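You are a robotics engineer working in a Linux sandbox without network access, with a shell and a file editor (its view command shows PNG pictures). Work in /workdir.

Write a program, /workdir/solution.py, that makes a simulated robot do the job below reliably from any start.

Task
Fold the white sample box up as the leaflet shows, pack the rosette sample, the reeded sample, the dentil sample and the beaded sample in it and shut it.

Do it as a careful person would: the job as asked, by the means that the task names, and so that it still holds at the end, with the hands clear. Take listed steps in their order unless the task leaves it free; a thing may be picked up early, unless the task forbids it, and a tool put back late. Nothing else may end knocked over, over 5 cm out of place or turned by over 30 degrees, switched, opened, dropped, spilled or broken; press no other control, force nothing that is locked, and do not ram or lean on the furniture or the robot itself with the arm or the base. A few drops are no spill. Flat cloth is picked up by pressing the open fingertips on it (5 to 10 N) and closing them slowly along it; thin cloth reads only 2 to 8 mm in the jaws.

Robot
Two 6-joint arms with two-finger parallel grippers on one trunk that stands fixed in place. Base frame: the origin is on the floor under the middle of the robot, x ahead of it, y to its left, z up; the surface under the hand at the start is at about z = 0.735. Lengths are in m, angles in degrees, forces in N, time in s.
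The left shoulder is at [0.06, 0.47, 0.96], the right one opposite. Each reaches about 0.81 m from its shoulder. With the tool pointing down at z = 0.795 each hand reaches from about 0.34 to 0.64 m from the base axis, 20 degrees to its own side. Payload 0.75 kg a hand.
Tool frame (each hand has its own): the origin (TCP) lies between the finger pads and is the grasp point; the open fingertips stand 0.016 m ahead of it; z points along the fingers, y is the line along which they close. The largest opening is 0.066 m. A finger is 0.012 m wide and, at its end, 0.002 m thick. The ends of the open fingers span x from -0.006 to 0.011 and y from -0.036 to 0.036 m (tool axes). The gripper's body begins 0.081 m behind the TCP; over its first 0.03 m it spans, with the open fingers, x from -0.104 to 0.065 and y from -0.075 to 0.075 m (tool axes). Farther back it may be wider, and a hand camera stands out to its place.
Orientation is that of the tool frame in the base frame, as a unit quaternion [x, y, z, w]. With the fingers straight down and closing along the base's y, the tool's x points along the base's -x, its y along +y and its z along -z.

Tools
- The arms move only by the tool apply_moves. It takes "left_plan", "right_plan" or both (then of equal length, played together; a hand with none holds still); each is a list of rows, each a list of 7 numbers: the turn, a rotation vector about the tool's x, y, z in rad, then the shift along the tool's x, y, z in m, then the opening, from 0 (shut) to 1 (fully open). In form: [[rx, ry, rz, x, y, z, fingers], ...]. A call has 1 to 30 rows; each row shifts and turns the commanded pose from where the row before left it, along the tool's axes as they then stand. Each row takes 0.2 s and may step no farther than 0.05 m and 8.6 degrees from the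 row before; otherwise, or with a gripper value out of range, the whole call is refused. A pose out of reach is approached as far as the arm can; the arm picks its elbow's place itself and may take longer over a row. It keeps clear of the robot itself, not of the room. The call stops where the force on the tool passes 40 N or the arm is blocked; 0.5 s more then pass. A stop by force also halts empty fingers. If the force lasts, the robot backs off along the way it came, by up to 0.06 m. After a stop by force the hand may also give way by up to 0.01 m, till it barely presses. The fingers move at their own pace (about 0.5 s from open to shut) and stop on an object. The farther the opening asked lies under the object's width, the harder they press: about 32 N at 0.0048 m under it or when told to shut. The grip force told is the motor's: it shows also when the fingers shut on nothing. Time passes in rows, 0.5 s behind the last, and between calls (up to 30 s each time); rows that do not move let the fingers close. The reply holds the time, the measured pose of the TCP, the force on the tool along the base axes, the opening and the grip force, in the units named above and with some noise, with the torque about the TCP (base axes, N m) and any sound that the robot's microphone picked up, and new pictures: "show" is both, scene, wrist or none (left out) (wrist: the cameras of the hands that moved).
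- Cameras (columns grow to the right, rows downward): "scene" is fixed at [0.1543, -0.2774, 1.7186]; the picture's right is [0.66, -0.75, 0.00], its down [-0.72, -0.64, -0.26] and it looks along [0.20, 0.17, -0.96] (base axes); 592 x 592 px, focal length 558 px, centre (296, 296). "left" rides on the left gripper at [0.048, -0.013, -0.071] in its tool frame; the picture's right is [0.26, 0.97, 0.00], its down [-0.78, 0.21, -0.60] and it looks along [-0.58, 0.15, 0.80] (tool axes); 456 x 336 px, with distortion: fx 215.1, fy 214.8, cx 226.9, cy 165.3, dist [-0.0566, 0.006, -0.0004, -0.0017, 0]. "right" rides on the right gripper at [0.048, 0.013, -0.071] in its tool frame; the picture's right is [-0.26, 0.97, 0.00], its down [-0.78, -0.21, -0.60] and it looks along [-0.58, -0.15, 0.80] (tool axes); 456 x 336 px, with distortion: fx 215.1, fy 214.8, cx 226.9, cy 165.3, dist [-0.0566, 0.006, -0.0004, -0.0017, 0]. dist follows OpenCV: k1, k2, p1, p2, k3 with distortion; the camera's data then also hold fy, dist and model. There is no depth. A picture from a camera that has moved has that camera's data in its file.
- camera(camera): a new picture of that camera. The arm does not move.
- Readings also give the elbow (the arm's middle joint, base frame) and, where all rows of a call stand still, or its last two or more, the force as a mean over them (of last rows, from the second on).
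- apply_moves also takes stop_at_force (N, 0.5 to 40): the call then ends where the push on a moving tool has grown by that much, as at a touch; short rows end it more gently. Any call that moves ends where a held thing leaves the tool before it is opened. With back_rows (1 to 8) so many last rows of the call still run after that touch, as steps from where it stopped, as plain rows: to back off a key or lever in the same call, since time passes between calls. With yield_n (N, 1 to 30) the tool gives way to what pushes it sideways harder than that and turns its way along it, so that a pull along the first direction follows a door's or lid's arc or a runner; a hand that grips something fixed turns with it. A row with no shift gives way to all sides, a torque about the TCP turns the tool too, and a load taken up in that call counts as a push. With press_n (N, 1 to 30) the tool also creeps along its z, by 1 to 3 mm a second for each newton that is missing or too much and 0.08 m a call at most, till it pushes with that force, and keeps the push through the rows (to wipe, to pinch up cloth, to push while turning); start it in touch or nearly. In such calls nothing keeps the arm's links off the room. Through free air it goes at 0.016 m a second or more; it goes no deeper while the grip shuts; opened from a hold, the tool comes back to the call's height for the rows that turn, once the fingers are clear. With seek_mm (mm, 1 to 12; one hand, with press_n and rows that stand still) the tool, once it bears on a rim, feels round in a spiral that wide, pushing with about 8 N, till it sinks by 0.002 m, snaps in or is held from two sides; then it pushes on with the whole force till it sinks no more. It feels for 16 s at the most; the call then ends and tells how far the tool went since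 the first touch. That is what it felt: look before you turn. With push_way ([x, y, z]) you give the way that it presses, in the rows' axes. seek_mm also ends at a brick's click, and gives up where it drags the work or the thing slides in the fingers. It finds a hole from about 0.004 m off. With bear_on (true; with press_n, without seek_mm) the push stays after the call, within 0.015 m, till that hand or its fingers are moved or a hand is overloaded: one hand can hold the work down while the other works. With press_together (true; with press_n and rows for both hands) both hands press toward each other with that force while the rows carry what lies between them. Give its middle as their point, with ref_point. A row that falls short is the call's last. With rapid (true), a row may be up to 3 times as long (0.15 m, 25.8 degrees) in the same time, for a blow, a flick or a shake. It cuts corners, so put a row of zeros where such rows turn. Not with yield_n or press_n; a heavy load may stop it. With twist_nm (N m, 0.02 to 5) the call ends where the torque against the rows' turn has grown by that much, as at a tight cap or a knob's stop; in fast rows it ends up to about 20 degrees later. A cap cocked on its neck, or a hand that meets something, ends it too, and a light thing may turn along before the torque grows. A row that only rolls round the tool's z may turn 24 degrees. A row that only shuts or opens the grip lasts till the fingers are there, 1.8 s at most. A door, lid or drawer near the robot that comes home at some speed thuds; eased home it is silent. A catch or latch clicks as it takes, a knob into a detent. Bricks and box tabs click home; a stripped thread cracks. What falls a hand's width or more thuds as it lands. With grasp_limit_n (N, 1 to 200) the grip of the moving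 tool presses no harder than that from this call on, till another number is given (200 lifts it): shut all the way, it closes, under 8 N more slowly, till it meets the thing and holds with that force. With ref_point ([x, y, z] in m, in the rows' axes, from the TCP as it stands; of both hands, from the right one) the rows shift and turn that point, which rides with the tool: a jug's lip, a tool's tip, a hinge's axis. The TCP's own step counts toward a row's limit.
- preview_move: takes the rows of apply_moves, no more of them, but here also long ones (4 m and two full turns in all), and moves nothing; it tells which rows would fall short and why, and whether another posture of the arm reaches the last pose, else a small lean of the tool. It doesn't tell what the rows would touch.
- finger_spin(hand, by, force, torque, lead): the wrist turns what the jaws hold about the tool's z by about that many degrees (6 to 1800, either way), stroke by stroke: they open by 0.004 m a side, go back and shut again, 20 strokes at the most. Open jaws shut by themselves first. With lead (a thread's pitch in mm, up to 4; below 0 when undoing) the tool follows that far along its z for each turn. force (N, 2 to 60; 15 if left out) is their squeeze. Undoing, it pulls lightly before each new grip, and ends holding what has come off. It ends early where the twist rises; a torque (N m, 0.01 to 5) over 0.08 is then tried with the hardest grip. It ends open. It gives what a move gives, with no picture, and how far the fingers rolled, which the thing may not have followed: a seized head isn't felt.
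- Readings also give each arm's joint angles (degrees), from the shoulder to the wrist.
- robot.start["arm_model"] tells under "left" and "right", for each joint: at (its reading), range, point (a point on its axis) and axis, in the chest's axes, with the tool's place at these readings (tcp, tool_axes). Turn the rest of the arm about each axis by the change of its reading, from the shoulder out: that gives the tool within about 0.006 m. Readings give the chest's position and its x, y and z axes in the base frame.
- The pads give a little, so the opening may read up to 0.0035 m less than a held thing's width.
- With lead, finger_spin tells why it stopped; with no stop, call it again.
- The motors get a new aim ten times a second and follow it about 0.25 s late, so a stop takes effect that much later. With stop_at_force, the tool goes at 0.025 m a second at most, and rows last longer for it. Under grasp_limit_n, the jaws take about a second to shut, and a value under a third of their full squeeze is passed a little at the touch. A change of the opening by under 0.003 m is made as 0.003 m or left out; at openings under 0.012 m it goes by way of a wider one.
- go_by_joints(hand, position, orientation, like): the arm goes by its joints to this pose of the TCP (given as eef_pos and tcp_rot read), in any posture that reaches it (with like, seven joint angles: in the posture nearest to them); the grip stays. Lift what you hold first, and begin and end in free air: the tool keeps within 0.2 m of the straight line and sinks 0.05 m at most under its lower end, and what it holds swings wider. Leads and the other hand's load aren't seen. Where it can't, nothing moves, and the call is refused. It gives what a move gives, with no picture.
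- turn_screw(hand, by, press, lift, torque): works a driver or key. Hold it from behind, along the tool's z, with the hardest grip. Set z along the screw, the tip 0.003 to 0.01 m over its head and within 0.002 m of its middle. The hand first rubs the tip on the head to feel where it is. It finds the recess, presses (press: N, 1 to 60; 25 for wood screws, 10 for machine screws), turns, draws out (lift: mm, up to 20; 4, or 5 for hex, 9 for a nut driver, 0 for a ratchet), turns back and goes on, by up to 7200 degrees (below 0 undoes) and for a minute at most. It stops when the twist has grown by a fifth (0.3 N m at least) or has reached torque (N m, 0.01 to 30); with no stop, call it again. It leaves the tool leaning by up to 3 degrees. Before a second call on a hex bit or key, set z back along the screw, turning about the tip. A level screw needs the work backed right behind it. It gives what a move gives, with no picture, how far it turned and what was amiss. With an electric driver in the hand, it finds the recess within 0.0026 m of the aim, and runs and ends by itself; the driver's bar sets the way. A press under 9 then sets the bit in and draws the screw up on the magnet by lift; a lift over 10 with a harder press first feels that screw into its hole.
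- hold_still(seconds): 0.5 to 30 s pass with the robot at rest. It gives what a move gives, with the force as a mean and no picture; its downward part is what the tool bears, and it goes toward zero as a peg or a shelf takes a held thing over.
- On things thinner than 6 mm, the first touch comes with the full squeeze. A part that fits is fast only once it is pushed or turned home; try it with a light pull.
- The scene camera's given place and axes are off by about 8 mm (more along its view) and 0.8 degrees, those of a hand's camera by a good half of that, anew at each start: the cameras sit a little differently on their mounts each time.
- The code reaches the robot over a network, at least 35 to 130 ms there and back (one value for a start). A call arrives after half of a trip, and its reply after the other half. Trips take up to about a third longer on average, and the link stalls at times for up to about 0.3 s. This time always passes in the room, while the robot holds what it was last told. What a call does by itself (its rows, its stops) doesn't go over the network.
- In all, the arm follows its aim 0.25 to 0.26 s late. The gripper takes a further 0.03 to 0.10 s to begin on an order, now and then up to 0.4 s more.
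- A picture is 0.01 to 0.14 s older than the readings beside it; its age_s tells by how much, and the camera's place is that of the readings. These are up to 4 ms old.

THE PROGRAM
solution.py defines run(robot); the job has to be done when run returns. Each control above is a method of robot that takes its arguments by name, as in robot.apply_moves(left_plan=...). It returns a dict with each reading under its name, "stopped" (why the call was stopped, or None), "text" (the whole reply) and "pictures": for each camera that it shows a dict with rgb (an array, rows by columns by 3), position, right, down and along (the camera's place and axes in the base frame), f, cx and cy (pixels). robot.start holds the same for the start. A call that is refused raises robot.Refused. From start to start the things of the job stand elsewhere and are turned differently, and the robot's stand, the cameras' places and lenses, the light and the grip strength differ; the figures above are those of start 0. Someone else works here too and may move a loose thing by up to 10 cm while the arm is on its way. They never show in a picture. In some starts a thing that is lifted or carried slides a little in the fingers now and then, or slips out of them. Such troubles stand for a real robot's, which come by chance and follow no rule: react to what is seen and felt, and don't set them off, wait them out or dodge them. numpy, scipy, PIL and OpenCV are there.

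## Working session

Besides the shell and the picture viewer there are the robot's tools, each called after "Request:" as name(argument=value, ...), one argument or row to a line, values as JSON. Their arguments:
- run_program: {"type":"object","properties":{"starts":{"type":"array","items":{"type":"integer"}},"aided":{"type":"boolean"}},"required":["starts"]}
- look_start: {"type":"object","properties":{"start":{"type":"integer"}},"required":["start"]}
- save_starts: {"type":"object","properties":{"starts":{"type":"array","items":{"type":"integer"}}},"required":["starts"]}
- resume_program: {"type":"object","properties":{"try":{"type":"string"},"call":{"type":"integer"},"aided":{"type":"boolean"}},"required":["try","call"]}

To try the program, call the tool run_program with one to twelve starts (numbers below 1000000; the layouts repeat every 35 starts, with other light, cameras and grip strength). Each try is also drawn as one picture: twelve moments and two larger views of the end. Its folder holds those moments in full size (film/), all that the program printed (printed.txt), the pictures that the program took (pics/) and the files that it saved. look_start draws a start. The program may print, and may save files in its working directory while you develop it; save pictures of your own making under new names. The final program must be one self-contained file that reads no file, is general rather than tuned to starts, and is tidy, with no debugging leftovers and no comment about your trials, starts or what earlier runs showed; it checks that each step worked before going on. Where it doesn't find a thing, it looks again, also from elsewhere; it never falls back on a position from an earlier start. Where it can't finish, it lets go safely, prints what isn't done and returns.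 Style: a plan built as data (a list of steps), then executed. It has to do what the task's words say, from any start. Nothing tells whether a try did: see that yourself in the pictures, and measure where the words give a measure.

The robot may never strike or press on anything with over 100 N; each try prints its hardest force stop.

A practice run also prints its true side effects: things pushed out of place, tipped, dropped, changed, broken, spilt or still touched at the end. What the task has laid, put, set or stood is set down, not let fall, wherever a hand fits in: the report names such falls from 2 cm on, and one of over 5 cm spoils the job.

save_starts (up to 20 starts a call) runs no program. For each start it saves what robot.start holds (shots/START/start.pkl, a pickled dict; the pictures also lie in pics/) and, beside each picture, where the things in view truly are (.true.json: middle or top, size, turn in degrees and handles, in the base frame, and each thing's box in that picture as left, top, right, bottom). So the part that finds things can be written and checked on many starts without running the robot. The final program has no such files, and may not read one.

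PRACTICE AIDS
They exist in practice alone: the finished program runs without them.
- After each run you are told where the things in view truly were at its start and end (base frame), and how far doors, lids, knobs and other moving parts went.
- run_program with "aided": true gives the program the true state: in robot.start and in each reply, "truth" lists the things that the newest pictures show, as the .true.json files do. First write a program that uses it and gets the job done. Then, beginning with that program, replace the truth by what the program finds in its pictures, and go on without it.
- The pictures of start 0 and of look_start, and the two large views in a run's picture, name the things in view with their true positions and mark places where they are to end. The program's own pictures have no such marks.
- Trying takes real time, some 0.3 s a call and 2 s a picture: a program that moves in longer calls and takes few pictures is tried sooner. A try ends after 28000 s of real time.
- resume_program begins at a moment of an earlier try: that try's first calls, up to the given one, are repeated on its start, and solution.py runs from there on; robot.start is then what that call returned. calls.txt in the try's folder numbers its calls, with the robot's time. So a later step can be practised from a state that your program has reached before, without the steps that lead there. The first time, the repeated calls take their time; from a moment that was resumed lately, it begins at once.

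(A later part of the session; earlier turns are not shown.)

```bash
cd /workdir; cat m2.py; cat vis.py; cat cal3.py; cat mock.py; cat solution.py; cat dev.py; cat last.sh; cat tile.py
```

```text
import numpy as np, pickle, cv2, glob
from scipy.spatial.transform import Rotation as R
from kin import *
from mot import CAL, boxpose
np.set_printoptions(precision=4,suppress=True,linewidth=170)
TZ=0.735
def Rz(a): return rodr([0,0,1],np.radians(a))
def Ry(a): return rodr([0,1,0],np.radians(a))
def Rx(a): return rodr([1,0,0],np.radians(a))
DOWN=np.diag([-1.,1,-1])
DEAD=np.radians([.17,1.03,.45,.2,.3,.25])
KP=np.array([100,140,200,40,80,20.])
def aim(jaw,lean=0,toward=None):
    "tool y along azimuth jaw; body leaning by lean toward azimuth toward (default: jaw)"
    t=jaw if toward is None else toward
    return Rz(t)@Ry(lean)@Rz(jaw-t-90)@DOWN
class W:
    "waypoint: point P of finger f (0: middle) at opening op; order g; force F"
    def __init__(s,P,Rm,op=0.,f=0,F=(0,0,0),n=None,g=None,z=0.016):
        s.tip=np.array([.0035,f*op/2,z]); s.R=Rm; s.p=np.array(P,float)-Rm@s.tip; s.g=op/.066 if g is None else g; s.F=np.array(F,float); s.n=n
class Hand:
    def __init__(s,B,h,start,k):
        s.B=B;s.h=h;s.arm=Arm(start,h); s.off=np.radians(CAL[k,h][0]); s.sg=1 if h=='left' else -1
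        s.qc=qof(start,h); s.qd=s.qc.copy(); s.s=np.zeros(6); s.bias=np.zeros(6); s.g=1.;s.nb=0; s.F=np.zeros(3); s.tip=np.zeros(3); s.ex=np.zeros(6)
        s.cp=np.array(start[h+'_eef_pos']); s.cR=s.arm.fk(s.qc)[1]
    def q(s): return qof(s.B.o,s.h)
    def pose(s): return s.arm.fk(s.q()+s.off)
    def want(s): return s.arm.fk(s.qd+s.off)
    def op(s): return s.B.o[s.h+'_opening']
    def at(s,f=0): p,Rm=s.pose(); return p+Rm@[.0035,f*s.op()/2,.016]
    def err(s):
        p,Rm=s.pose(); c,cR=s.want(); return p+Rm@s.tip-c-cR@s.tip
    def ik(s,p,Rm,seed):
        q,e=s.arm.ik(p,Rm,seed+s.off); q=q-s.off
        if e>1e-3 or (q<s.arm.lim[:,0]).any() or (q>s.arm.lim[:,1]).any(): raise Exception(f'unreachable {s.h} {p} {np.degrees(q)} {e}')
        return q
    def solve(s,w):
        d=w.p-s.arm.pt[1]; a=np.arctan2(d[1],d[0]); x=-w.R[:,0]; r=(np.arctan2(x[1],x[0])-a+np.pi)%(2*np.pi)-np.pi
        q=s.arm.ik(w.p,w.R,np.array([-a*s.sg,.5,1.,0,1.4,r*s.sg]))[0]; q=(q+np.pi)%(2*np.pi)-np.pi
        if q[4]<0: q[3:]=[q[3]+np.pi,-q[4],q[5]+np.pi]
        return s.ik(w.p,w.R,(q-s.off+np.pi)%(2*np.pi)-np.pi)
    def step(s,q,g,F):
        s.s=np.clip(s.s+(q-s.qd)/np.radians(.04),-1,1); s.qd=q; s.F=F; s.g=g
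        p,Rm,A,P=s.arm.fk(q,True); tau=np.cross(A,p+Rm@s.tip-P)@F
        return s.rowsto(q+DEAD*s.s-s.bias+s.ex+tau/KP,g)
    def plan(s,way,step=0.02,ang=6):
        rows=[]
        for w in way:
            p0,R0=s.want(); g0,F0=s.g,s.F; s.tip=w.tip
            a,b=p0+R0@w.tip,w.p+w.R@w.tip; dr=R.from_matrix(R0.T@w.R).as_rotvec()
            n=w.n or int(max(1,np.ceil(np.linalg.norm(b-a)/step),np.ceil(np.degrees(np.linalg.norm(dr))/ang)))
            for t in np.arange(1,n+1)/n:
                Rm=R0@R.from_rotvec(dr*t).as_matrix()
                rows+=s.step(s.ik(a+(b-a)*t-Rm@w.tip,Rm,s.qd),g0+(w.g-g0)*t if w.g else 0,F0+(w.F-F0)*t)
        return rows
    def rowsto(s,qc,g):
        p,Rm=s.arm.fk(qc); s.qc=qc; dr=R.from_matrix(s.cR.T@Rm).as_rotvec(); d=p-s.cp
        n=int(max(1,np.ceil(np.linalg.norm(d)/0.049),np.ceil(np.degrees(np.linalg.norm(dr))/8.5))); rows=[]
        for i in range(n):
            rows.append([float(x) for x in np.r_[dr/n,s.cR.T@d/n,np.clip(g,0,1)]]); s.cR=s.cR@R.from_rotvec(dr/n).as_matrix()
        s.cp=p; return rows
    def send(s,rows,**kw):
        while rows:
            k=dict(kw)
            if len(rows)>30: k.pop('show',None)
            s.B.call(**{s.h+'_plan':rows[:30]},**k); rows=rows[30:]
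            if s.B.o['stopped']:
                s.sync(); s.B.keep(); return False
        s.B.keep(); return True
    def go(s,*way,step=0.02,ang=6,free=False,**kw):
        if free: s.ex=s.ex*0
        ok=s.send(s.plan(way,step,ang),**kw)
        if free and ok: s.learn()
        return ok
    def settle(s,tol=0.001,n=3,free=True):
        for i in range(n):
            if np.linalg.norm(s.err())<tol: break
            e=s.qd-s.q(); big=np.abs(e)>np.radians(.06)
            same=big&(np.sign(e)*s.s>0.5); s.s=np.where(big,np.sign(e),s.s)
            if free and np.abs(e).max()<np.radians(.8): s.bias-=e*same
            else: s.ex=s.ex+e*big
            if not s.send(s.step(s.qd,s.g,s.F)): return False
        return True
    def travel(s,w,z=0.86,**kw):
        "up, over by the joints, down to w"
        s.ex=s.ex*0; s.F=s.F*0; p,Rm=s.want(); rows=[]; s.tip=np.zeros(3)
        if p[2]<z-.01:
            u=W(p,Rm,z=0); u.tip=np.zeros(3); u.g=s.g; u.p=p-Rm[:,2]*(z-p[2])/max(.5,-Rm[2,2]); rows+=s.plan([u],0.03)
        top=W(w.p,w.R,z=0,g=w.g); top.p=w.p-w.R[:,2]*max(0,z-w.p[2])/max(.5,-w.R[2,2]); q1=s.solve(top); q0=s.qd; g0=s.g
        n=int(max(1,np.ceil(np.abs(q1-q0).max()/np.radians(7)),np.ceil(np.linalg.norm(top.p-s.want()[0])/.035)))
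        for t in np.arange(1,n+1)/n: rows+=s.step(q0+(q1-q0)*t,g0+(w.g-g0)*t,s.F)
        if w.p[2]<z: rows+=s.plan([w],0.025)
        ok=s.send(rows,**kw); s.tip=w.tip
        if ok: s.learn()
        return ok
    def learn(s):
        e=s.q()-s.qd
        if s.nb<2 or np.abs(e).max()<np.radians(.8): s.nb+=1; s.bias+=e*max(0.3,1/s.nb)
    def sync(s):
        s.qd=s.q(); s.qc=s.q(); s.cp=np.array(s.B.o[s.h+'_eef_pos']); s.cR=R.from_quat(s.B.o[s.h+'_tcp_rot']).as_matrix(); s.s=s.s*0; s.ex=s.ex*0; s.F=s.F*0
    def rep(s,tag=''):
        s.B.log(tag,s.h[0],s.B.n,'e',np.round(s.err()*1e3,1),'F',np.round(s.B.o[s.h+'_contact_force']).astype(int),'op',s.op(),s.B.o[s.h+'_finger_force'],s.B.truth())
class Bot:
    KEYS='qc qd s bias g nb cp cR F tip ex'.split()
    def __init__(s,robot,k):
        s.r=robot;s.o=robot.start;s.n=0;s.f=open('log.txt','w')
        st=pickle.load(open(f'/workdir/shots/{k}/start.pkl','rb')) if s.o['time_s']>0 else s.o
        s.L=Hand(s,'left',st,k); s.R=Hand(s,'right',st,k); s.T={}; s.sf=open('state.pkl','wb')
        if s.o['time_s']>0: s.restore(k)
        s.upd()
    def keep(s):
        pickle.dump((s.o['time_s'],{k:v for k,v in s.o.items() if k not in('pictures','truth','text')},s.T,[{k:getattr(h,k) for k in s.KEYS} for h in (s.L,s.R)]),s.sf); s.sf.flush()
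    def restore(s,k):
        for fn in sorted(glob.glob(f'/workdir/runs/*_start{k}*/state.pkl'))[::-1]:
            f=open(fn,'rb'); hit=None
            while True:
                try: r=pickle.load(f)
                except Exception: break
                if abs(r[0]-s.o['time_s'])<.11 and isinstance(r[1],dict) and all(np.allclose(r[1][h],s.o[h],atol=6e-4) for h in('left_eef_pos','right_eef_pos')): hit=r
            if hit:
                s.T=hit[2]
                for h,d in zip((s.L,s.R),hit[3]): h.__dict__.update(d)
                s.log('restored',fn); return
        raise Exception('no state')
    def upd(s):
        for t in s.o.get('truth',[]): s.T[t['name'].replace('white sample box','').strip() or 'box']=t
    def call(s,**kw):
        s.o=s.r.apply_moves(**kw); s.n+=1; s.upd()
        if s.o['stopped']: s.log('STOP',s.o['stopped'][:150])
        for l in s.o['text'].split('\n'):
            if any(x in l for x in('sound','click','short','hear','micro')): s.log('TEXT',l[:200])
    def wait(s,t):
        o=s.r.hold_still(seconds=t); s.n+=1; s.o=o; s.upd(); s.keep()
    def look(s,c):
        o=s.r.camera(camera=c); s.n+=1
        for t in o.get('truth',[]): s.T[t['name'].replace('white sample box','').strip() or 'box']=t
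        return o['pictures'][c] if 'pictures' in o else None
    def log(s,*a): print(*a,file=s.f,flush=True)
    def truth(s):
        ab=lambda n:''.join(w[0] for w in n.split())
        b=s.T.get('box')
        return '' if not b else f"| {b['centre'][0]:.3f} {b['centre'][1]:.3f} y{b['yaw']:.0f}"+(f" t{b['tilt']}" if b['tilt'] else '')+' '+' '.join(f"{ab(n)}={t['now']:.0f}" for n,t in s.T.items() if 'now' in t and abs(t['now'])>1.5)
import numpy as np, cv2
from scipy.spatial.transform import Rotation as R
from scipy.optimize import least_squares
from scipy import ndimage as ndi
HALF=np.array([(0,-.170),(.034,-.170),(.035,-.173),(.067,-.173),(.068,-.170),(.0865,-.170),(.089,-.1252),(.089,-.1187),(.0925,-.1187),(.0925,-.069),
 (.0955,-.069),(.0955,-.1272),(.128,-.1272),(.1378,-.1075),(.1378,-.068),(.1395,-.068),(.1395,.068),(.1378,.068),(.1378,.103),(.128,.1225),(.0955,.1225),(.0955,.069),
 (.0925,.069),(.0925,.1184),(.0885,.1184),(.0885,.124),(.096,.126),(.104,.1312),(.1115,.1398),(.1183,.150),(.1275,.1675),(.1275,.230),(.0885,.245),(.0885,.252),(.083,.252),(.072,.290),(0,.290)])
OUT=np.vstack([HALF,HALF[::-1][1:-1]*[-1,1]])
def camR(c): return np.array([c['right'],c['down'],c['along']]).T
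def projq(c,q):
    z=np.maximum(q[...,2],1e-3); x=q[...,0]/z; y=q[...,1]/z
    if 'dist' in c:
        k1,k2,p1,p2,k3=c['dist']; r=np.minimum(x*x+y*y,4); f=1+k1*r+k2*r*r+k3*r**3
        x,y=x*f+2*p1*x*y+p2*(r+2*x*x),y*f+p1*(r+2*y*y)+2*p2*x*y
    return np.stack([c['f']*x+c['cx']-0.5,c.get('fy',c['f'])*y+c['cy']-0.5],-1)
def proj(c,P,pose=None):
    p,Rm=pose if pose is not None else (np.array(c['position']),camR(c))
    return projq(c,(P-p)@Rm)
def boxpts(uv,cen,yaw,z=0.738):
    a=np.radians(yaw); return np.c_[cen[0]+uv[:,0]*np.cos(a)-uv[:,1]*np.sin(a),cen[1]+uv[:,0]*np.sin(a)+uv[:,1]*np.cos(a),np.full(len(uv),z)]
def dense(poly,step=0.004):
    P=[];N=[]
    for a,b in zip(poly,np.roll(poly,-1,0)):
        L=np.linalg.norm(b-a); n=max(1,int(L/step)); t=(np.arange(n)+.5)/n
        P.append(a+t[:,None]*(b-a)); N.append(np.tile([(b-a)[1]/L,-(b-a)[0]/L],(n,1)))
    return np.vstack(P),np.vstack(N)
SLOTS=[np.array([(.032,-.0628),(.068,-.0628),(.068,-.0672),(.032,-.0672)])*[s,1] for s in (1,-1)]
SLOTS[1]=SLOTS[1][::-1]
def model(out=OUT,slots=SLOTS,step=0.001):
    a=[dense(p,step) for p in [out]+slots]
    return np.vstack([x[0] for x in a]),np.vstack([x[1] for x in a])
def edges(rgb):
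    "subpixel card/wood edge points with outward normals"
    f=cv2.GaussianBlur(rgb.astype(np.float32),(0,0),0.8)
    B=f[...,2]; gx=cv2.Sobel(B,cv2.CV_32F,1,0)/8; gy=cv2.Sobel(B,cv2.CV_32F,0,1)/8; m=np.hypot(gx,gy)
    y,x=np.nonzero((m>4)&(m>0.06*B)); k=(x>4)&(y>4)&(x<B.shape[1]-5)&(y<B.shape[0]-5); x,y=x[k],y[k]
    n=-np.c_[gx[y,x],gy[y,x]]/m[y,x][:,None]; P=np.c_[x,y].astype(float)
    S=lambda im,d:ndi.map_coordinates(im,(P+d*n)[:,::-1].T,order=1)
    a,b,c=S(m,-1),m[y,x],S(m,1); k=(b>=a)&(b>c)
    off=0.5*(a-c)/np.minimum(a-2*b+c,-1e-6); P=(P+off[:,None]*n)[k]; n=n[k]
    ratio=(B+2)/(f[...,0]+2)
    ins=S(ratio,-3); out=np.minimum(np.minimum(S(ratio,2),S(ratio,3)),S(ratio,4)); 
    k=(ins>0.72)&(out<0.72*ins)&(S(B,-3)>60)&(S(f[...,0],3)>45)
    return P[k],n[k]
from scipy.spatial import cKDTree
def icp(c,E,MP,MN,pose,sched=(25,15,8,5,3,2,1.5,1.5),prior=(0.01,0.06)):
    P,n=E; p0,R0=pose; x=np.zeros(6)
    po=lambda x:(p0+x[:3],R.from_rotvec(x[3:]).as_matrix()@R0)
    T=np.c_[-MN[:,1],MN[:,0],MN[:,2]*0]
    for s in sched:
      for it in range(2):
        a=proj(c,MP,po(x)); t=proj(c,MP+T*1e-4,po(x))-a; t/=np.linalg.norm(t,axis=1)[:,None]+1e-12
        nn=np.c_[-t[:,1],t[:,0]]; o=proj(c,MP+MN*1e-4,po(x))-a; nn*=np.sign((nn*o).sum(1))[:,None]
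        w=s*1.5+4
        d,j=cKDTree(np.c_[a,nn*w]).query(np.c_[P,n*w]); k=d<2*s+3; j=j[k]
        if k.sum()<20: return None
        f=lambda x:((proj(c,MP[j],po(x))-P[k])*nn[j]).sum(1)
        r=f(x); J=np.stack([(f(x+1e-5*e)-r)/1e-5 for e in np.eye(6)],1)
        W=1/(1+(r/(s/2))**2)/(s/2)**2/10; Pr=np.diag([prior[0]**-2]*3+[prior[1]**-2]*3)
        H=J.T@(J*W[:,None])+Pr; x=x-np.linalg.solve(H,J.T@(W*r)+Pr@x)
    return dict(pose=po(x),x=x,n=int((abs(r)<1).sum()),rms=np.sqrt(np.mean(np.minimum(r*r,4))),H=H,j=j,P=P[k],nn=nn[j],r=r)
import pickle,sys
from vis import *
from kin import *
np.set_printoptions(precision=2,suppress=True,linewidth=200)
res=pickle.load(open('cal1.pkl','rb'))
def skew(a): return np.array([[0,-a[2],a[1]],[a[2],0,-a[0]],[-a[1],a[0],0]])
def grav(arm,q):
    p,Rm,A,P=arm.fk(q,True)
    ms=[(1,0.8,P[1]+(P[2]-P[1])*0.7),(2,0.35,P[2]+(P[3]-P[2])*.5),(3,0.4,P[4]-(P[4]-P[3])*.4),(4,0.12,P[5]),(5,0.6,p-Rm[:,2]*0.11-Rm[:,0]*0.025)]
    t=np.zeros(6)
    for j in range(6):
        for k,m,c in ms:
            if k>=j: t[j]+=A[j]@np.cross(c-P[j],[0,0,-9.81*m])
    return t
for run in ['004_start0','004_start12']:
  L=pickle.load(open(f'/workdir/runs/{run}/log.pkl','rb')); cen=np.array(L[0]['truth'][0]['centre'])
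  for h in('left','right'):
   arm=Arm(L[0],h)
   for use in [('o',),('o','g'),('o','b'),('o','g','b'),('o','g','s')]:
    Js=[];Hs=[];xs=[]
    for (r,i,hh),f in res.items():
        if r!=run or hh!=h or f['n']<250: continue
        o=L[i]; c=o['pictures'][h]; q=qof(o,h); p,Rm,A,P=arm.fk(q,True); cp=np.array(c['position'])
        Jq=np.vstack([np.cross(A,cp-P).T,A.T])
        Z=np.zeros((3,3)); Jm=np.block([[Rm,Z],[Z,Rm]])
        Jb=np.array([[1,0,0,0,0,0],[0,1,0,0,0,0],[0,0,1,0,0,0],np.r_[np.cross([0,0,1],cp-cen),0,0,1]]).T
        dq=np.sign(q-qof(L[i-1],h)); g=grav(arm,q)
        F={'o':Jq,'g':Jq*g,'b':Jq*dq,'s':Jq*np.tanh(g/0.05)}
        Js.append(np.hstack([Jm*([.004]*3+[.01]*3),Jb*[.001,.001,.0005,.006]]+[F[u]*{'o':.02,'g':.02,'b':.01,'s':.01}[u] for u in use]))
        Pr=np.diag([0.01**-2]*3+[0.06**-2]*3); H=f['H']-Pr+1e-3*Pr; x=np.linalg.solve(H,f['H']@f['x'])
        C=np.linalg.inv(H)+np.diag([.0003**2]*3+[.001**2]*3)
        Hs.append(np.linalg.inv(C)); xs.append(x)
    N=np.eye(Js[0].shape[1])+sum(J.T@H@J for J,H in zip(Js,Hs)); th=np.linalg.solve(N,sum(J.T@H@x for J,H,x in zip(Js,Hs,xs)))
    chi=[(x-J@th)@H@(x-J@th) for J,H,x in zip(Js,Hs,xs)]
    print(run[4:],h,use,'chi',np.round(np.mean(chi),1),np.round(np.median(chi),1),'mount',th[:3]*4,np.degrees(th[3:6]*.01),*[np.degrees(th[10+6*k:16+6*k]*{'o':.02,'g':.02,'b':.01,'s':.01}[u]) for k,u in enumerate(use)])
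import sys,pickle,json,runpy,os,numpy as np,copy
sys.path.insert(0,'/workdir')
from kin import *
import traceback
from scipy.spatial import cKDTree
from mot import CAL
def grid(x,y,z,d=.012): return np.array([(a,b,c) for a in np.linspace(*x,int((x[1]-x[0])/d)+2) for b in np.linspace(*y,int((y[1]-y[0])/d)+2) for c in np.linspace(*z,int((z[1]-z[0])/d)+2)])
BODY=np.vstack([grid((-.03,.03),(-.075,.075),(-.111,-.081)),grid((-.104,-.03),(-.025,.025),(-.135,-.085)),grid((.035,.065),(-.028,.028),(-.09,-.06)),grid((-.035,.035),(-.04,.04),(-.23,-.11),.02)])
FING=np.array([(.0035+a*(.005+.22*t),b*(.002+.32*t),.016-t) for t in np.arange(0,.098,.012) for a in(-1,0,1) for b in(0,1)]); NF=2*len(FING)
def cloud(arm,q,op):
    p,Rm=arm.fk(q); F=FING+[0,op/2,0]; return p+np.vstack([F,F*[1,-1,1],BODY])@Rm.T
class Mock:
    class Refused(Exception): pass
    def __init__(s,k):
        s.start=pickle.load(open(f'/workdir/shots/{k}/start.pkl','rb'))
        T={}
        for c in('scene','left','right'):
            for t in json.load(open(f'/workdir/shots/{k}/pics/000_{c}.true.json'))['things']: T[t["name"]]=t
        s.start['truth']=list(T.values()); s.o=dict(s.start); s.arm={h:Arm(s.start,h) for h in('left','right')}
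        s.cloud={}; s.off={h:np.radians(CAL.get((k,h),[[0]*6])[0]) for h in s.arm}
        s.q={h:qof(s.start,h) for h in s.arm}
        if len(sys.argv)>2:
            x,y,a=map(float,sys.argv[2:5]); s.start['truth']=[dict(T['white sample box'],centre=[x,y,.736],yaw=a)]+[t for n,t in T.items() if 'box' not in n]; s.o=dict(s.start)
    def apply_moves(s,**kw):
        s.o=dict(s.o)
        s.n=getattr(s,'n',0)+1; worst={}
        for h in s.arm:
            rows=kw.get(h+'_plan')
            if not rows: continue
            assert len(rows)<=30
            p,Rm=s.arm[h].fk(s.q[h])
            for r in rows:
                assert np.linalg.norm(r[3:6])<=.05 and np.linalg.norm(r[:3])<=np.radians(8.6) and 0<=r[6]<=1
                p=p+Rm@r[3:6]; Rm=Rm@R.from_rotvec(r[:3]).as_matrix(); s.q[h],e=s.arm[h].ik(p,Rm,s.q[h])
                s.cloud[h]=C=cloud(s.arm[h],s.q[h]+s.off[h],r[6]*.066); other=s.cloud.get('left' if h=='right' else 'right')
                d={'slab':np.maximum(C[:,0]-.18,C[:,2]-.833).min(),'table':C[NF:,2].min()-.735}
                if other is not None and len(kw.get('left_plan',[]))*len(kw.get('right_plan',[]))==0: d['hands']=cKDTree(other).query(C)[0].min()-.008
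                for k,v in d.items(): worst[k]=min(v,worst.get(k,1))
            s.o[h+'_eef_pos']=list(p); s.o[h+'_tcp_rot']=list(R.from_matrix(Rm).as_quat()); s.o[h+'_opening']=r[6]*.066
            s.o[h+'_joint angles']=list(np.insert(np.degrees(s.q[h]),2,0))
        bad={k:round(v*1e3) for k,v in worst.items() if v<.012}
        if bad:
            fr=[f for f in traceback.extract_stack() if f.filename.endswith(('solution.py','ops.py'))]
            print('call',s.n,bad,[f'{f.name}:{f.lineno}' for f in fr][:4])
        return s.o
    def camera(s,**k): return s.o
    def hold_still(s,**k): return s.o
if __name__=='__main__':
    os.makedirs('/tmp/mock',exist_ok=True); os.chdir('/tmp/mock')
    runpy.run_path('/workdir/solution.py')['run'](Mock(int(sys.argv[1]))); print('mock ok')
import sys; sys.path.insert(0,'/workdir')
from ops import *
def run(robot):
    b=Bot(robot,12); L,Rr=b.L,b.R
    if b.o['time_s']==0: hold(b,Rr,0,-.01,F=10)
    airwing(b,L,1); airwing(b,L,-1); airflap(b,L,top=92,drop=8,wait=6); park(L); b.look('scene'); L.rep()
    lift(Rr); f=Fr(b); press(Rr,f(0,-.070,.0502),facing(f.yaw-90,50)[0],8)
    close2(b,L,Rr)
import numpy as np, pickle, time, json
from scipy.spatial.transform import Rotation as R
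np.set_printoptions(precision=4,suppress=True,linewidth=160)
DOWN=R.from_quat([0,1,0,0])
def rz(a): return R.from_euler('z',a,degrees=True)
def ry(a): return R.from_euler('y',a,degrees=True)
def rx(a): return R.from_euler('x',a,degrees=True)
class Bot:
    def __init__(s,robot):
        s.r=robot; s.o=robot.start; s.log=[robot.start]
        s.cmd={h:s.meas(h) for h in ('left','right')}
        s.g={h:s.o[h+'_opening']/0.066 for h in ('left','right')}
    def meas(s,h): return np.array(s.o[h+'_eef_pos']),R.from_quat(s.o[h+'_tcp_rot'])
    def rows(s,h,p,rot,g,step=0.03,n=None):
        p0,r0=s.cmd[h]; p=np.array(p,float)
        dr=(r0.inv()*rot).as_rotvec()
        n=n or int(max(1,np.ceil(np.linalg.norm(p-p0)/step),np.ceil(np.degrees(np.linalg.norm(dr))/8)))
        rows=[];r=r0
        for i in range(n):
            rows.append([float(x) for x in list(dr/n)+list(r.inv().apply((p-p0)/n))+[g]]); r=r*R.from_rotvec(dr/n)
        s.cmd[h]=(p,rot); s.g[h]=g
        return rows
    def move(s,h,p,rot,g=None,step=0.03,wait=0,**kw):
        g=s.g[h] if g is None else g
        rows=s.rows(h,p,rot,min(1,g),step)+[[0,0,0,0,0,0,min(1,g)]]*wait
        while rows:
            k=dict(kw)
            if len(rows)>30: k.pop('show',None)
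            s.o=s.r.apply_moves(**{h+'_plan':rows[:30]},**k); rows=rows[30:]
            s.o['cmd']={a:(b[0].copy(),b[1].as_quat()) for a,b in s.cmd.items()}
            s.log.append(s.o)
            if s.o['stopped']: print('STOP',s.o['stopped']); break
        return s.o
    def rep(s,h,tag=''):
        p,r=s.meas(h); c,cr=s.cmd[h]
        print(tag,h,'t',s.o['time_s'],'p',p,'err mm',np.round((p-c)*1000,1),'deg',np.round(np.degrees((r*cr.inv()).as_rotvec()),1),'F',s.o[h+'_contact_force'],'op',s.o[h+'_opening'])
    def save(s): pickle.dump(s.log,open('log.pkl','wb'))
D=$(ls -d /workdir/runs/* | tail -1); cut -c1-${1:-200} $D/log.txt; grep -A12 Traceback $D/printed.txt; echo $D
import sys,cv2,numpy as np
# tile.py out scale cols files...
out,sc,cols=sys.argv[1],float(sys.argv[2]),int(sys.argv[3])
ims=[]
for f in sys.argv[4:]:
    im=cv2.imread(f); im=cv2.resize(im,None,fx=sc,fy=sc,interpolation=cv2.INTER_CUBIC if sc>1 else cv2.INTER_AREA)
    cv2.putText(im,f.split('/')[-1][:-4],(4,14),0,0.5,(0,0,255),1); ims.append(im)
H=max(i.shape[0] for i in ims);W=max(i.shape[1] for i in ims)
rows=-(-len(ims)//cols); m=np.zeros((rows*H,cols*W,3),np.uint8)
for k,i in enumerate(ims): m[k//cols*H:k//cols*H+i.shape[0],k%cols*W:k%cols*W+i.shape[1]]=i
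cv2.imwrite(out,m)
```

```bash
cd /workdir; ls runs; ls runs/035_start12 runs/035_start12/pics; cat runs/035_start12/log.txt | cut -c1-220 | head -60; cat shots/12/pics/000_scene.true.json | head -c 2500; cat shots/12/pics/000_left.json
```

```text
003_start0
004_start0
004_start12
005_start12
006_start12
007_start12
008_start12
009_start12
010_start12
011_start12
012_start12
013_start12
014_start12
015_start12
016_start12
017_start12
018_start12
019_start12
020_start12
021_start12
022_start12
023_start12
024_start12
025_start12
026_start12
027_start12
028_start12
029_start12
030_start12
031_start12
032_start12
033_start12
034_start12
035_start12
runs/035_start12:
calls.txt
film
film.png
log.txt
pics
printed.txt
solution.py
state.pkl

runs/035_start12/pics:
348_scene.json
348_scene.png
364_right.json
364_right.png
383_scene.json
383_scene.png
restored /workdir/runs/031_start12/state.pkl
{1: np.float64(10.408824740592255), -1: -1}
grip l 5 e [-1.1 -1.3 -0.8] F [ 5 -2  0] op 0.002 22.6 | 0.351 -0.059 y-1 rs=90 rfe=90 fw=89 wt=91 iw=88 rbe=86 bw=42 ls=89 lfe=90 lbe=87 lf=23
44 l 6 e [ 1.7  2.1 -4.4] F [15 -7 -4] op 0.0022 22.5 | 0.351 -0.059 y-1 rs=90 rfe=90 fw=89 wt=91 iw=88 rbe=86 bw=41 ls=89 lfe=90 lbe=87 rlw=40 lf=23
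87 l 7 e [ 3.5  1.4 -4.3] F [17 -7 -4] op 0.002 23.0 | 0.351 -0.059 y-1 rs=90 rfe=90 fw=89 wt=91 iw=88 rbe=86 bw=41 ls=89 lfe=90 lbe=87 rlw=85 lf=21
125 l 8 e [ 4.7  1.2 -3.1] F [16 -7 -6] op 0.002 23.5 | 0.351 -0.059 y-1 rs=90 rfe=90 fw=89 wt=91 iw=88 rbe=86 bw=41 ls=89 lfe=90 lbe=87 rlw=124 lf=-7
162 l 9 e [ 7.6  3.8 -3.7] F [10 -4 -4] op 0.0045 23.3 | 0.351 -0.059 y-1 rs=90 rfe=90 fw=89 wt=91 iw=88 rbe=86 bw=41 ls=89 lfe=90 lbe=87 l=-4 rlw=148 lf=-19
back l 11 e [ 0.3  1.2 -2. ] F [-12   8   2] op 0.002 23.1 | 0.350 -0.059 y-1 rs=90 rfe=90 fw=89 wt=91 iw=88 rbe=86 bw=45 ls=89 lfe=90 lbe=87 l=-3 rlw=98 lf=-3
free l 13 e [-0.9 -1.6 -2.9] F [13 -8 -4] op 0.0163 0.1 | 0.350 -0.059 y-1 rs=90 rfe=90 fw=89 wt=91 iw=88 rbe=86 bw=42 ls=89 lfe=90 lbe=87 l=-2 rlw=88 lf=-3
{1: -1, -1: np.float64(32.241612951291046)}
grip l 16 e [-0.2 -0.5  1.5] F [-7  9  8] op 0.002 22.6 | 0.350 -0.059 y-1 rs=90 rfe=90 fw=89 wt=91 iw=88 rbe=86 bw=43 ls=89 lfe=90 lbe=87 rlw=88 lf=-3
44 l 17 e [-1.1 -1.2  1.6] F [-9  7  0] op 0.0022 23.5 | 0.351 -0.059 y-1 rs=90 rfe=90 fw=89 wt=91 iw=88 rbe=86 bw=44 ls=89 lfe=90 lbe=87 llw=38 rlw=88 lf=-3
87 l 18 e [ 0.1 -1.1  0.9] F [-10   9   5] op 0.002 23.2 | 0.351 -0.059 y-1 rs=90 rfe=90 fw=89 wt=91 iw=88 rbe=86 bw=39 ls=89 lfe=90 lbe=87 llw=84 l=5 rlw=88 lf=-3
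125 l 19 e [ 1.4 -0.8  1.1] F [-9 10  7] op 0.002 22.6 | 0.351 -0.059 y-1 rs=90 rfe=90 fw=89 wt=91 iw=88 rbe=86 bw=38 ls=89 lfe=90 lbe=87 llw=121 l=5 rlw=88 lf=-3
162 l 20 e [1.  0.6 1.3] F [1 0 6] op 0.003 22.8 | 0.351 -0.059 y-1 rs=90 rfe=90 fw=89 wt=91 iw=88 rbe=86 bw=38 ls=89 lfe=90 lbe=87 llw=150 rlw=88 lf=-22
back l 22 e [ 1.8 -0.1  0.4] F [ 9 -4 -2] op 0.002 23.2 | 0.351 -0.059 y0 rs=90 rfe=90 fw=89 wt=91 iw=88 rbe=86 bw=40 ls=89 lfe=90 lbe=87 llw=97 l=2 rlw=88 lf=-3
free l 24 e [-0.6 -1.2 -1.1] F [ 7 -9 -4] op 0.0163 0.1 | 0.351 -0.059 y0 rs=90 rfe=90 fw=89 wt=91 iw=88 rbe=86 bw=40 ls=89 lfe=90 lbe=87 llw=90 rlw=88 lf=-3
27.00580792261572
grip l 27 e [ 2.2 -2.6 -0. ] F [-1  2  4] op 0.0155 0.2 | 0.351 -0.059 y0 rs=90 rfe=90 fw=89 wt=91 iw=88 rbe=86 bw=40 ls=89 lfe=90 lbe=87 llw=90 rlw=88 lf=-3
30 l 28 e [ 0.4 -2.2  0.8] F [-10   7   1] op 0.0027 11.1 | 0.351 -0.059 y0 rs=90 rfe=90 fw=89 wt=91 iw=88 rbe=86 bw=38 ls=89 lfe=90 lbe=87 llw=90 rlw=88 lf=24
63 l 29 e [ 0.6 -1.   0.5] F [-10  12   1] op 0.0025 10.8 | 0.351 -0.059 y0 rs=90 rfe=90 fw=89 wt=91 iw=88 rbe=86 bw=35 ls=89 lfe=90 lbe=87 llw=90 rlw=88 lf=59
92 l 30 e [ 1.  -0.1 -0. ] F [-10  17   2] op 0.0025 10.5 | 0.351 -0.059 y0 rs=90 rfe=90 fw=89 wt=91 iw=88 rbe=86 bw=32 ls=89 lfe=90 lbe=87 llw=90 rlw=88 lf=90
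back l 32 e [ 0.9 -1.4 -1.2] F [ 12 -13  -2] op 0.0022 10.1 | 0.351 -0.059 y0 rs=90 rfe=90 fw=89 wt=91 iw=88 rbe=86 bw=35 ls=89 lfe=90 lbe=87 llw=90 rlw=88 lf=55
free l 34 e [-1.3 -0.5 -0.4] F [ 0  0 -8] op 0.0203 0.0 | 0.351 -0.059 y0 rs=90 rfe=90 fw=89 wt=91 iw=88 rbe=86 bw=35 ls=89 lfe=90 lbe=87 llw=90 rlw=88 lf=52
 l 36 e [ 3.4 -2.8 -1. ] F [11 -9  1] op 0.066 0.1 | 0.351 -0.059 y0 rs=90 rfe=90 fw=89 wt=91 iw=88 rbe=86 bw=35 ls=89 lfe=90 lbe=87 llw=90 rlw=88 lf=52
lift r 37 e [-1.7  0.5 -7. ] F [-1  1 -8] op 0.0 12.5 | 0.348 -0.062 y-1 rs=90 rfe=90 fw=89 wt=91 iw=88 rbe=86 bw=36 ls=89 lfe=90 lbe=87 llw=90 rlw=88 lf=52
press r 40 e [ 3.4  4.7 -0.2] F [-4 -3 16] op 0.0 11.9 | 0.348 -0.062 y-1 rs=90 rfe=90 fw=89 wt=91 iw=88 rbe=86 bw=36 ls=89 lfe=90 lbe=87 llw=90 rlw=88 lf=52
start l 42 e [-0.8 -1.1  1.8] F [-8  5  6] op 0.0 18.5 | 0.348 -0.062 y-1 rs=90 rfe=90 fw=89 wt=91 iw=88 rbe=86 bw=36 ls=89 lfe=90 lbe=87 llw=90 rlw=88 lf=52
[55.  3. 62.] l 44 e [ 1.8 -3.1  2. ] F [ 0  2 -9] op 0.0 18.1 | 0.348 -0.062 y-1 rs=90 rfe=90 fw=89 wt=91 iw=88 rbe=87 bw=57 ls=89 lfe=90 lbe=87 llw=90 rlw=88 lf=52
slid l 45 e [ 0.9 -2.2  1.7] F [-6  7  5] op 0.0 17.9 | 0.348 -0.062 y-1 rs=90 rfe=90 fw=89 wt=91 iw=88 rbe=87 bw=56 ls=89 lfe=90 lbe=87 llw=90 l=2 rlw=88 lf=52
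(70, 4) l 46 e [ 0.2 -2.5 -1. ] F [-1  2 -9] op 0.0 18.1 | 0.348 -0.062 y-1 rs=90 rfe=90 fw=89 wt=91 iw=88 rbe=88 bw=71 ls=89 lfe=90 lbe=88 llw=90 l=2 rlw=88 lf=52
(89, 15) l 47 e [ 0.7  0.5 -1.9] F [-8 12  4] op 0.0 17.9 | 0.348 -0.062 y-1 t1 rs=90 rfe=90 fw=89 wt=91 iw=88 rbe=90 bw=90 ls=89 lfe=90 lbe=90 llw=90 l=10 rlw=88 lf=52
(89, 40) l 48 e [ 1.8  0.2 -0.5] F [-2  6  7] op 0.0245 0.8 | 0.348 -0.062 y-1 rs=90 rfe=90 fw=89 wt=92 iw=87 rbe=90 bw=91 ls=90 lfe=90 lbe=90 llw=90 l=37 rlw=88 lf=52
(89, 62) l 49 e [ 1.5  0.1 -2.4] F [-6 10  7] op 0.0622 0.3 | 0.348 -0.062 y-1 rs=90 rfe=90 fw=89 wt=93 iw=86 rbe=90 bw=90 ls=90 lfe=90 lbe=90 llw=90 l=62 rlw=88 lf=52
lift r 50 e [-0.9 -0.9 -6.2] F [ -1  -3 -10] op 0.0 12.1 | 0.348 -0.063 y-1 rs=90 rfe=90 fw=89 wt=93 iw=86 rbe=90 bw=90 ls=90 lfe=90 lbe=90 llw=90 l=62 rlw=88 lf=51
look r 52 e [ 1.2  1.  -2.2] F [ 9  6 -9] op 0.0 12.3 | 0.348 -0.063 y-1 rs=90 rfe=90 fw=89 wt=93 iw=86 rbe=90 bw=90 ls=90 lfe=90 lbe=90 llw=90 l=62 rlw=88 lf=49
ready r 56 e [-0.7  0.  -0.1] F [1 0 5] op 0.0 11.7 | 0.348 -0.064 y-1 rs=90 rfe=90 fw=89 wt=93 iw=86 rbe=90 bw=90 ls=90 lfe=90 lbe=90 llw=89 l=62 rlw=88 lf=49
82 r 58 e [-0.5 -0.4 -0.8] F [-8 -9  6] op 0.0 12.6 | 0.348 -0.063 y-1 rs=90 rfe=90 fw=89 wt=93 iw=86 rbe=89 bw=88 ls=90 lfe=90 lbe=89 llw=89 l=67 rlw=88 lf=70
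108 r 59 e [-0.5 -2.6 -2.3] F [ -8 -14   6] op 0.0 12.5 | 0.348 -0.063 y-1 rs=90 rfe=90 fw=89 wt=93 iw=86 rbe=89 bw=84 ls=90 lfe=90 lbe=89 llw=89 l=72 rlw=88 lf=89
tucked l 59 e [ 1.5 -0.8 -2.6] F [-2  7  6] op 0.0617 0.0 | 0.348 -0.063 y-1 rs=90 rfe=90 fw=89 wt=93 iw=86 rbe=89 bw=84 ls=90 lfe=90 lbe=89 llw=89 l=72 rlw=88 lf=89
in l 60 e [ 1.7  2.9 -2.7] F [-9 16  9] op 0.059 0.1 | 0.348 -0.060 y-1 rs=90 rfe=90 fw=89 wt=93 iw=86 rbe=89 bw=86 ls=90 lfe=90 lbe=89 llw=88 l=78 rlw=88 lf=84
in r 60 e [ 1.  -0.6 -1.3] F [ 2 -6  8] op 0.0 12.5 | 0.348 -0.060 y-1 rs=90 rfe=90 fw=89 wt=93 iw=86 rbe=89 bw=86 ls=90 lfe=90 lbe=89 llw=88 l=78 rlw=88 lf=84
in l 61 e [ 2.4  1.2 -2.2] F [-8 15  8] op 0.0592 0.1 | 0.349 -0.060 y-1 rs=90 rfe=90 fw=89 wt=92 iw=87 rbe=90 bw=89 ls=90 lfe=90 lbe=90 llw=88 l=80 rlw=88 lf=95
in r 61 e [-0.7 -0.4 -0.5] F [ 1 -1  4] op 0.0 12.5 | 0.349 -0.060 y-1 rs=90 rfe=90 fw=89 wt=92 iw=87 rbe=90 bw=89 ls=90 lfe=90 lbe=90 llw=88 l=80 rlw=88 lf=95
in2 l 62 e [ 2.8  1.3 -4.8] F [-7 13  7] op 0.0565 0.6 | 0.349 -0.062 y0 rs=90 rfe=90 fw=89 wt=92 iw=87 rbe=89 bw=87 ls=90 lfe=90 lbe=89 llw=88 l=90 rlw=88 lf=89
away r 63 e [-2.  -1.8 -0.5] F [ 8  5 -9] op 0.0 12.3 | 0.349 -0.062 y0 rs=90 rfe=90 fw=89 wt=92 iw=87 rbe=89 bw=87 ls=90 lfe=90 lbe=89 llw=88 l=91 rlw=88 lf=88
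down l 64 e [ 0.9  0.5 -2.4] F [-9 16 10] op 0.0563 0.2 | 0.347 -0.062 y0 rs=90 rfe=90 fw=90 wt=92 iw=88 rbe=90 bw=90 ls=90 lfe=90 lbe=90 llw=88 l=93 rlw=88 lf=86
lift l 67 e [ 3.   0.1 -5.8] F [-2 -1 -8] op 0.0563 0.1 | 0.347 -0.061 y0 rs=90 rfe=90 fw=90 wt=92 iw=88 rbe=89 bw=88 ls=90 lfe=90 lbe=89 llw=88 l=95 rlw=88 lf=83
rest l 68 e [ 5.8 -1.5  2.3] F [ 3 -5 -3] op 0.0563 0.0 | 0.347 -0.061 y0 rs=90 rfe=90 fw=90 wt=92 iw=88 rbe=89 bw=88 ls=90 lfe=90 lbe=89 llw=88 l=95 rlw=88 lf=83
{"time_s": 0.0, "things": [{"name": "white sample box", "centre": [0.343, 0.053, 0.736], "size": [0.183, 0.143, 0.003], "yaw": -99.0, "tilt": 0, "foot_top_z": [0.735, 0.738], "box": [255, 326, 377, 424]}, {"name": "rosette sample", "centre": [0.308, -0.267, 0.748], "size": [0.044, 0.044, 0.017], "yaw": -66.0, "tilt": 0, "foot_top_z": [0.739, 0.756], "box": [370, 261, 391, 278]}, {"name": "white sample box inside", "top": [0.344, 0.053, 0.738], "size": [0.156, 0.106], "yaw": -99.0}, {"name": "reeded sample", "centre": [0.344, -0.349, 0.748], "size": [0.056, 0.036, 0.018], "yaw": -62.0, "tilt": 0, "foot_top_z": [0.739, 0.757], "box": [363, 241, 382, 256]}, {"name": "dentil sample", "centre": [0.384, -0.233, 0.748], "size": [0.056, 0.036, 0.018], "yaw": -71.0, "tilt": 0, "foot_top_z": [0.739, 0.757], "box": [334, 260, 352, 282]}, {"name": "beaded sample", "centre": [0.421, -0.315, 0.748], "size": [0.056, 0.036, 0.018], "yaw": -63.0, "tilt": 0, "foot_top_z": [0.739, 0.757], "box": [328, 239, 347, 259]}, {"name": "white sample box right side", "centre": [0.325, -0.061, 0.736], "moves": "turns", "axis": [-0.99, 0.16, 0.0], "pivot": [0.328, -0.037, 0.736], "now": 0.0, "shut_open": [90.0, 0.0], "box": [309, 313, 385, 350]}, {"name": "white sample box right front ear", "centre": [0.228, -0.045, 0.736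], "handles": [[0.207, -0.038, 0.736]], "moves": "turns", "axis": [0.16, 0.99, 0.0], "pivot": [0.257, -0.051, 0.736], "now": -0.0, "shut_open": [90.0, 0.0], "box": [377, 335, 414, 361]}, {"name": "white sample box front wall", "centre": [0.249, 0.068, 0.736], "moves": "turns", "axis": [0.16, 0.99, 0.0], "pivot": [0.272, 0.064, 0.736], "now": -0.0, "shut_open": [90.0, 0.0], "box": [332, 351, 403, 437]}, {"name": "white sample box wall top", "centre": [0.222, 0.072, 0.736], "moves": "turns", "axis": [0.16, 0.99, 0.0], "pivot": [0.226, 0.072, 0.736], "now": -0.0, "shut_open": [90.0, 0.0], "box": [361, 361, 405, 437]}, {"name": "white sample box inner wall", "centre": [0.196, 0.076, 0.736], "handles": [[0.181, 0.079, 0.736]], "moves": "turns", "axis": [0.16, 0.99, 0.0], "pivot": [0.219, 0.073, 0.736], "now": 0.0, "shut_open": [90.0, 0.0], "box": [365, 362, 418, 448]}, {"name": "white sample box right back ear", "centre": [0.418, -0.076, 0.736], "handles": [[0.439, -0.075, 0.736]], "moves": "turns", "axis": [-0.16, -0.99, 0.0], "pivot": [0.392, -0.072, 0.736], "now": 0.0, "shut_open": [90.0, 0.0], "box": [286, 308, 320, 326]}, {"name": "sample tray", "centre": [0.364, -0.291{"position": [0.2403, -0.0435, 1.012], "right": [-0.2534, 0.9673, 0.0138], "down": [0.78, 0.1958, 0.5944], "along": [0.5722, 0.1614, -0.8041], "f": 215.1, "cx": 226.9, "cy": 165.3, "fy": 214.8, "dist": [-0.0566, 0.006, -0.0004, -0.0017, 0], "model": "radial", "age_s": 0.114}
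```

View /workdir/runs/035_start12/film.png

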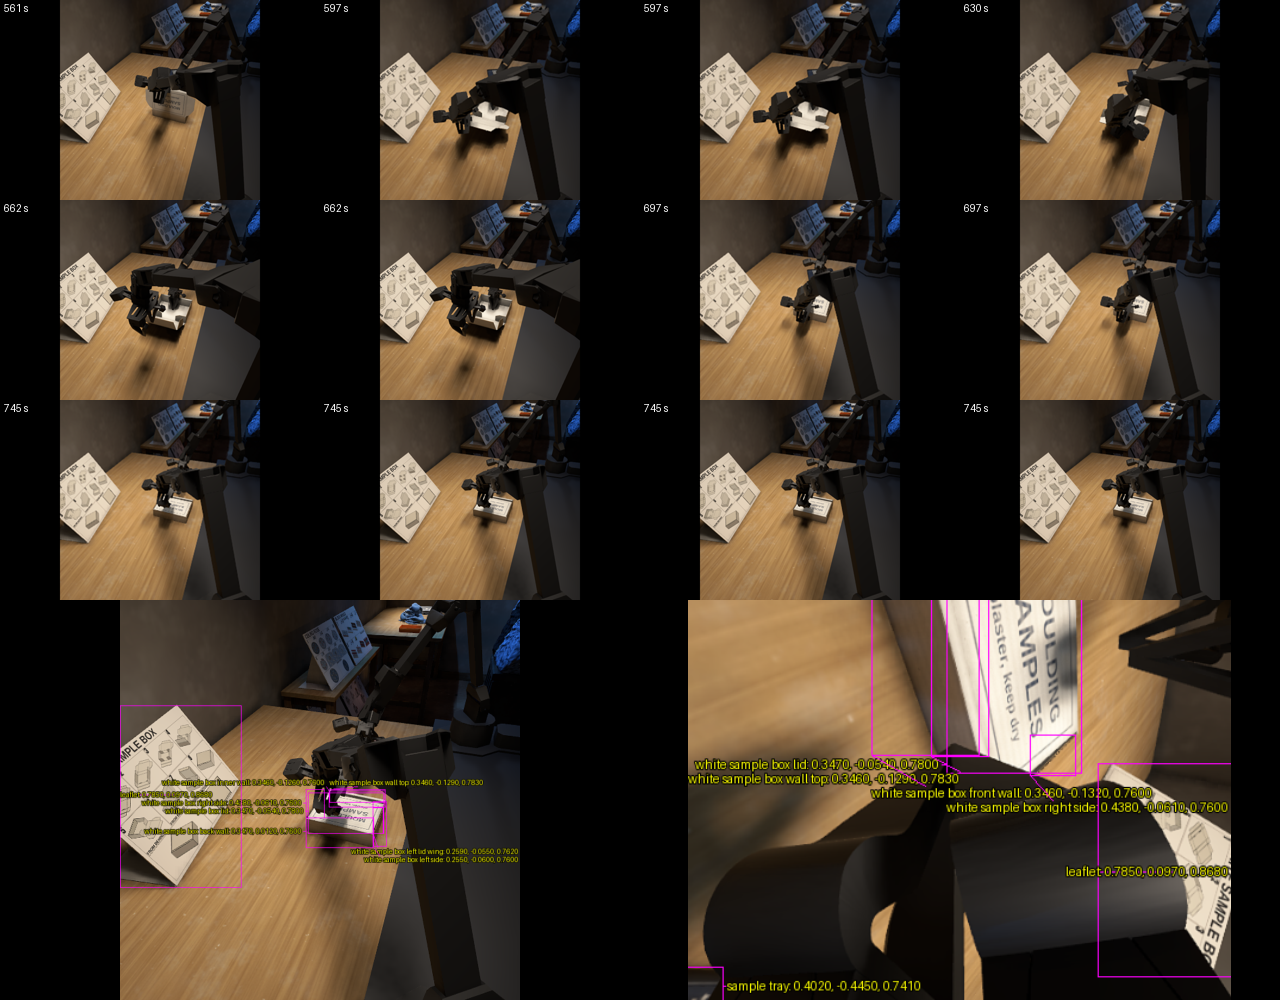

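```bash
cd /workdir; python3 tile.py /tmp/t.png 0.55 5 $(for k in 0 1 2 3 4 5 6 7 8 9 10 11 12 13 14; do echo shots/$k/pics/000_scene.png; done); ls runs/*/pics | head -120 | tr '\n' ' '
```

```text
runs/003_start0/pics: 000_left.json 000_left.png 000_right.json 000_right.png 000_scene.json 000_scene.png 001_left.json 001_left.png 001_scene.json 001_scene.png 002_right.json 002_right.png 002_scene.json 002_scene.png 003_right.json 003_right.png 003_scene.json 003_scene.png 004_left.json 004_left.png 004_scene.json 004_scene.png  runs/004_start0/pics: 000_left.json 000_left.png 000_right.json 000_right.png 000_scene.json 000_scene.png 002_left.json 002_left.png 003_left.json 003_left.png 005_left.json 005_left.png 006_left.json 006_left.png 008_left.json 008_left.png 009_left.json 009_left.png 010_left.json 010_left.png 012_left.json 012_left.png 013_left.json 013_left.png 015_left.json 015_left.png 016_left.json 016_left.png 017_left.json 017_left.png 019_left.json 019_left.png 020_left.json 020_left.png 021_left.json 021_left.png 023_left.json 023_left.png 024_left.json 024_left.png 026_left.json 026_left.png 027_left.json 027_left.png 029_left.json 029_left.png 030_left.json 030_left.png 032_left.json 032_left.png 035_right.json 035_right.png 036_right.json 036_right.png 038_right.json 038_right.png 039_right.json 039_right.png 041_right.json 041_right.png 042_right.json 042_right.png 044_right.json 044_right.png 045_right.json 045_right.png 046_right.json 046_right.png 048_right.json 048_right.png 049_right.json 049_right.png 051_right.json 051_right.png 052_right.json 052_right.png 054_right.json 054_right.png 055_right.json 055_right.png 057_right.json 057_right.png 058_right.json 058_right.png 060_right.json 060_right.png 061_right.json 061_right.png 062_right.json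 062_right.png 064_right.json 064_right.png 065_right.json 065_right.png  
```

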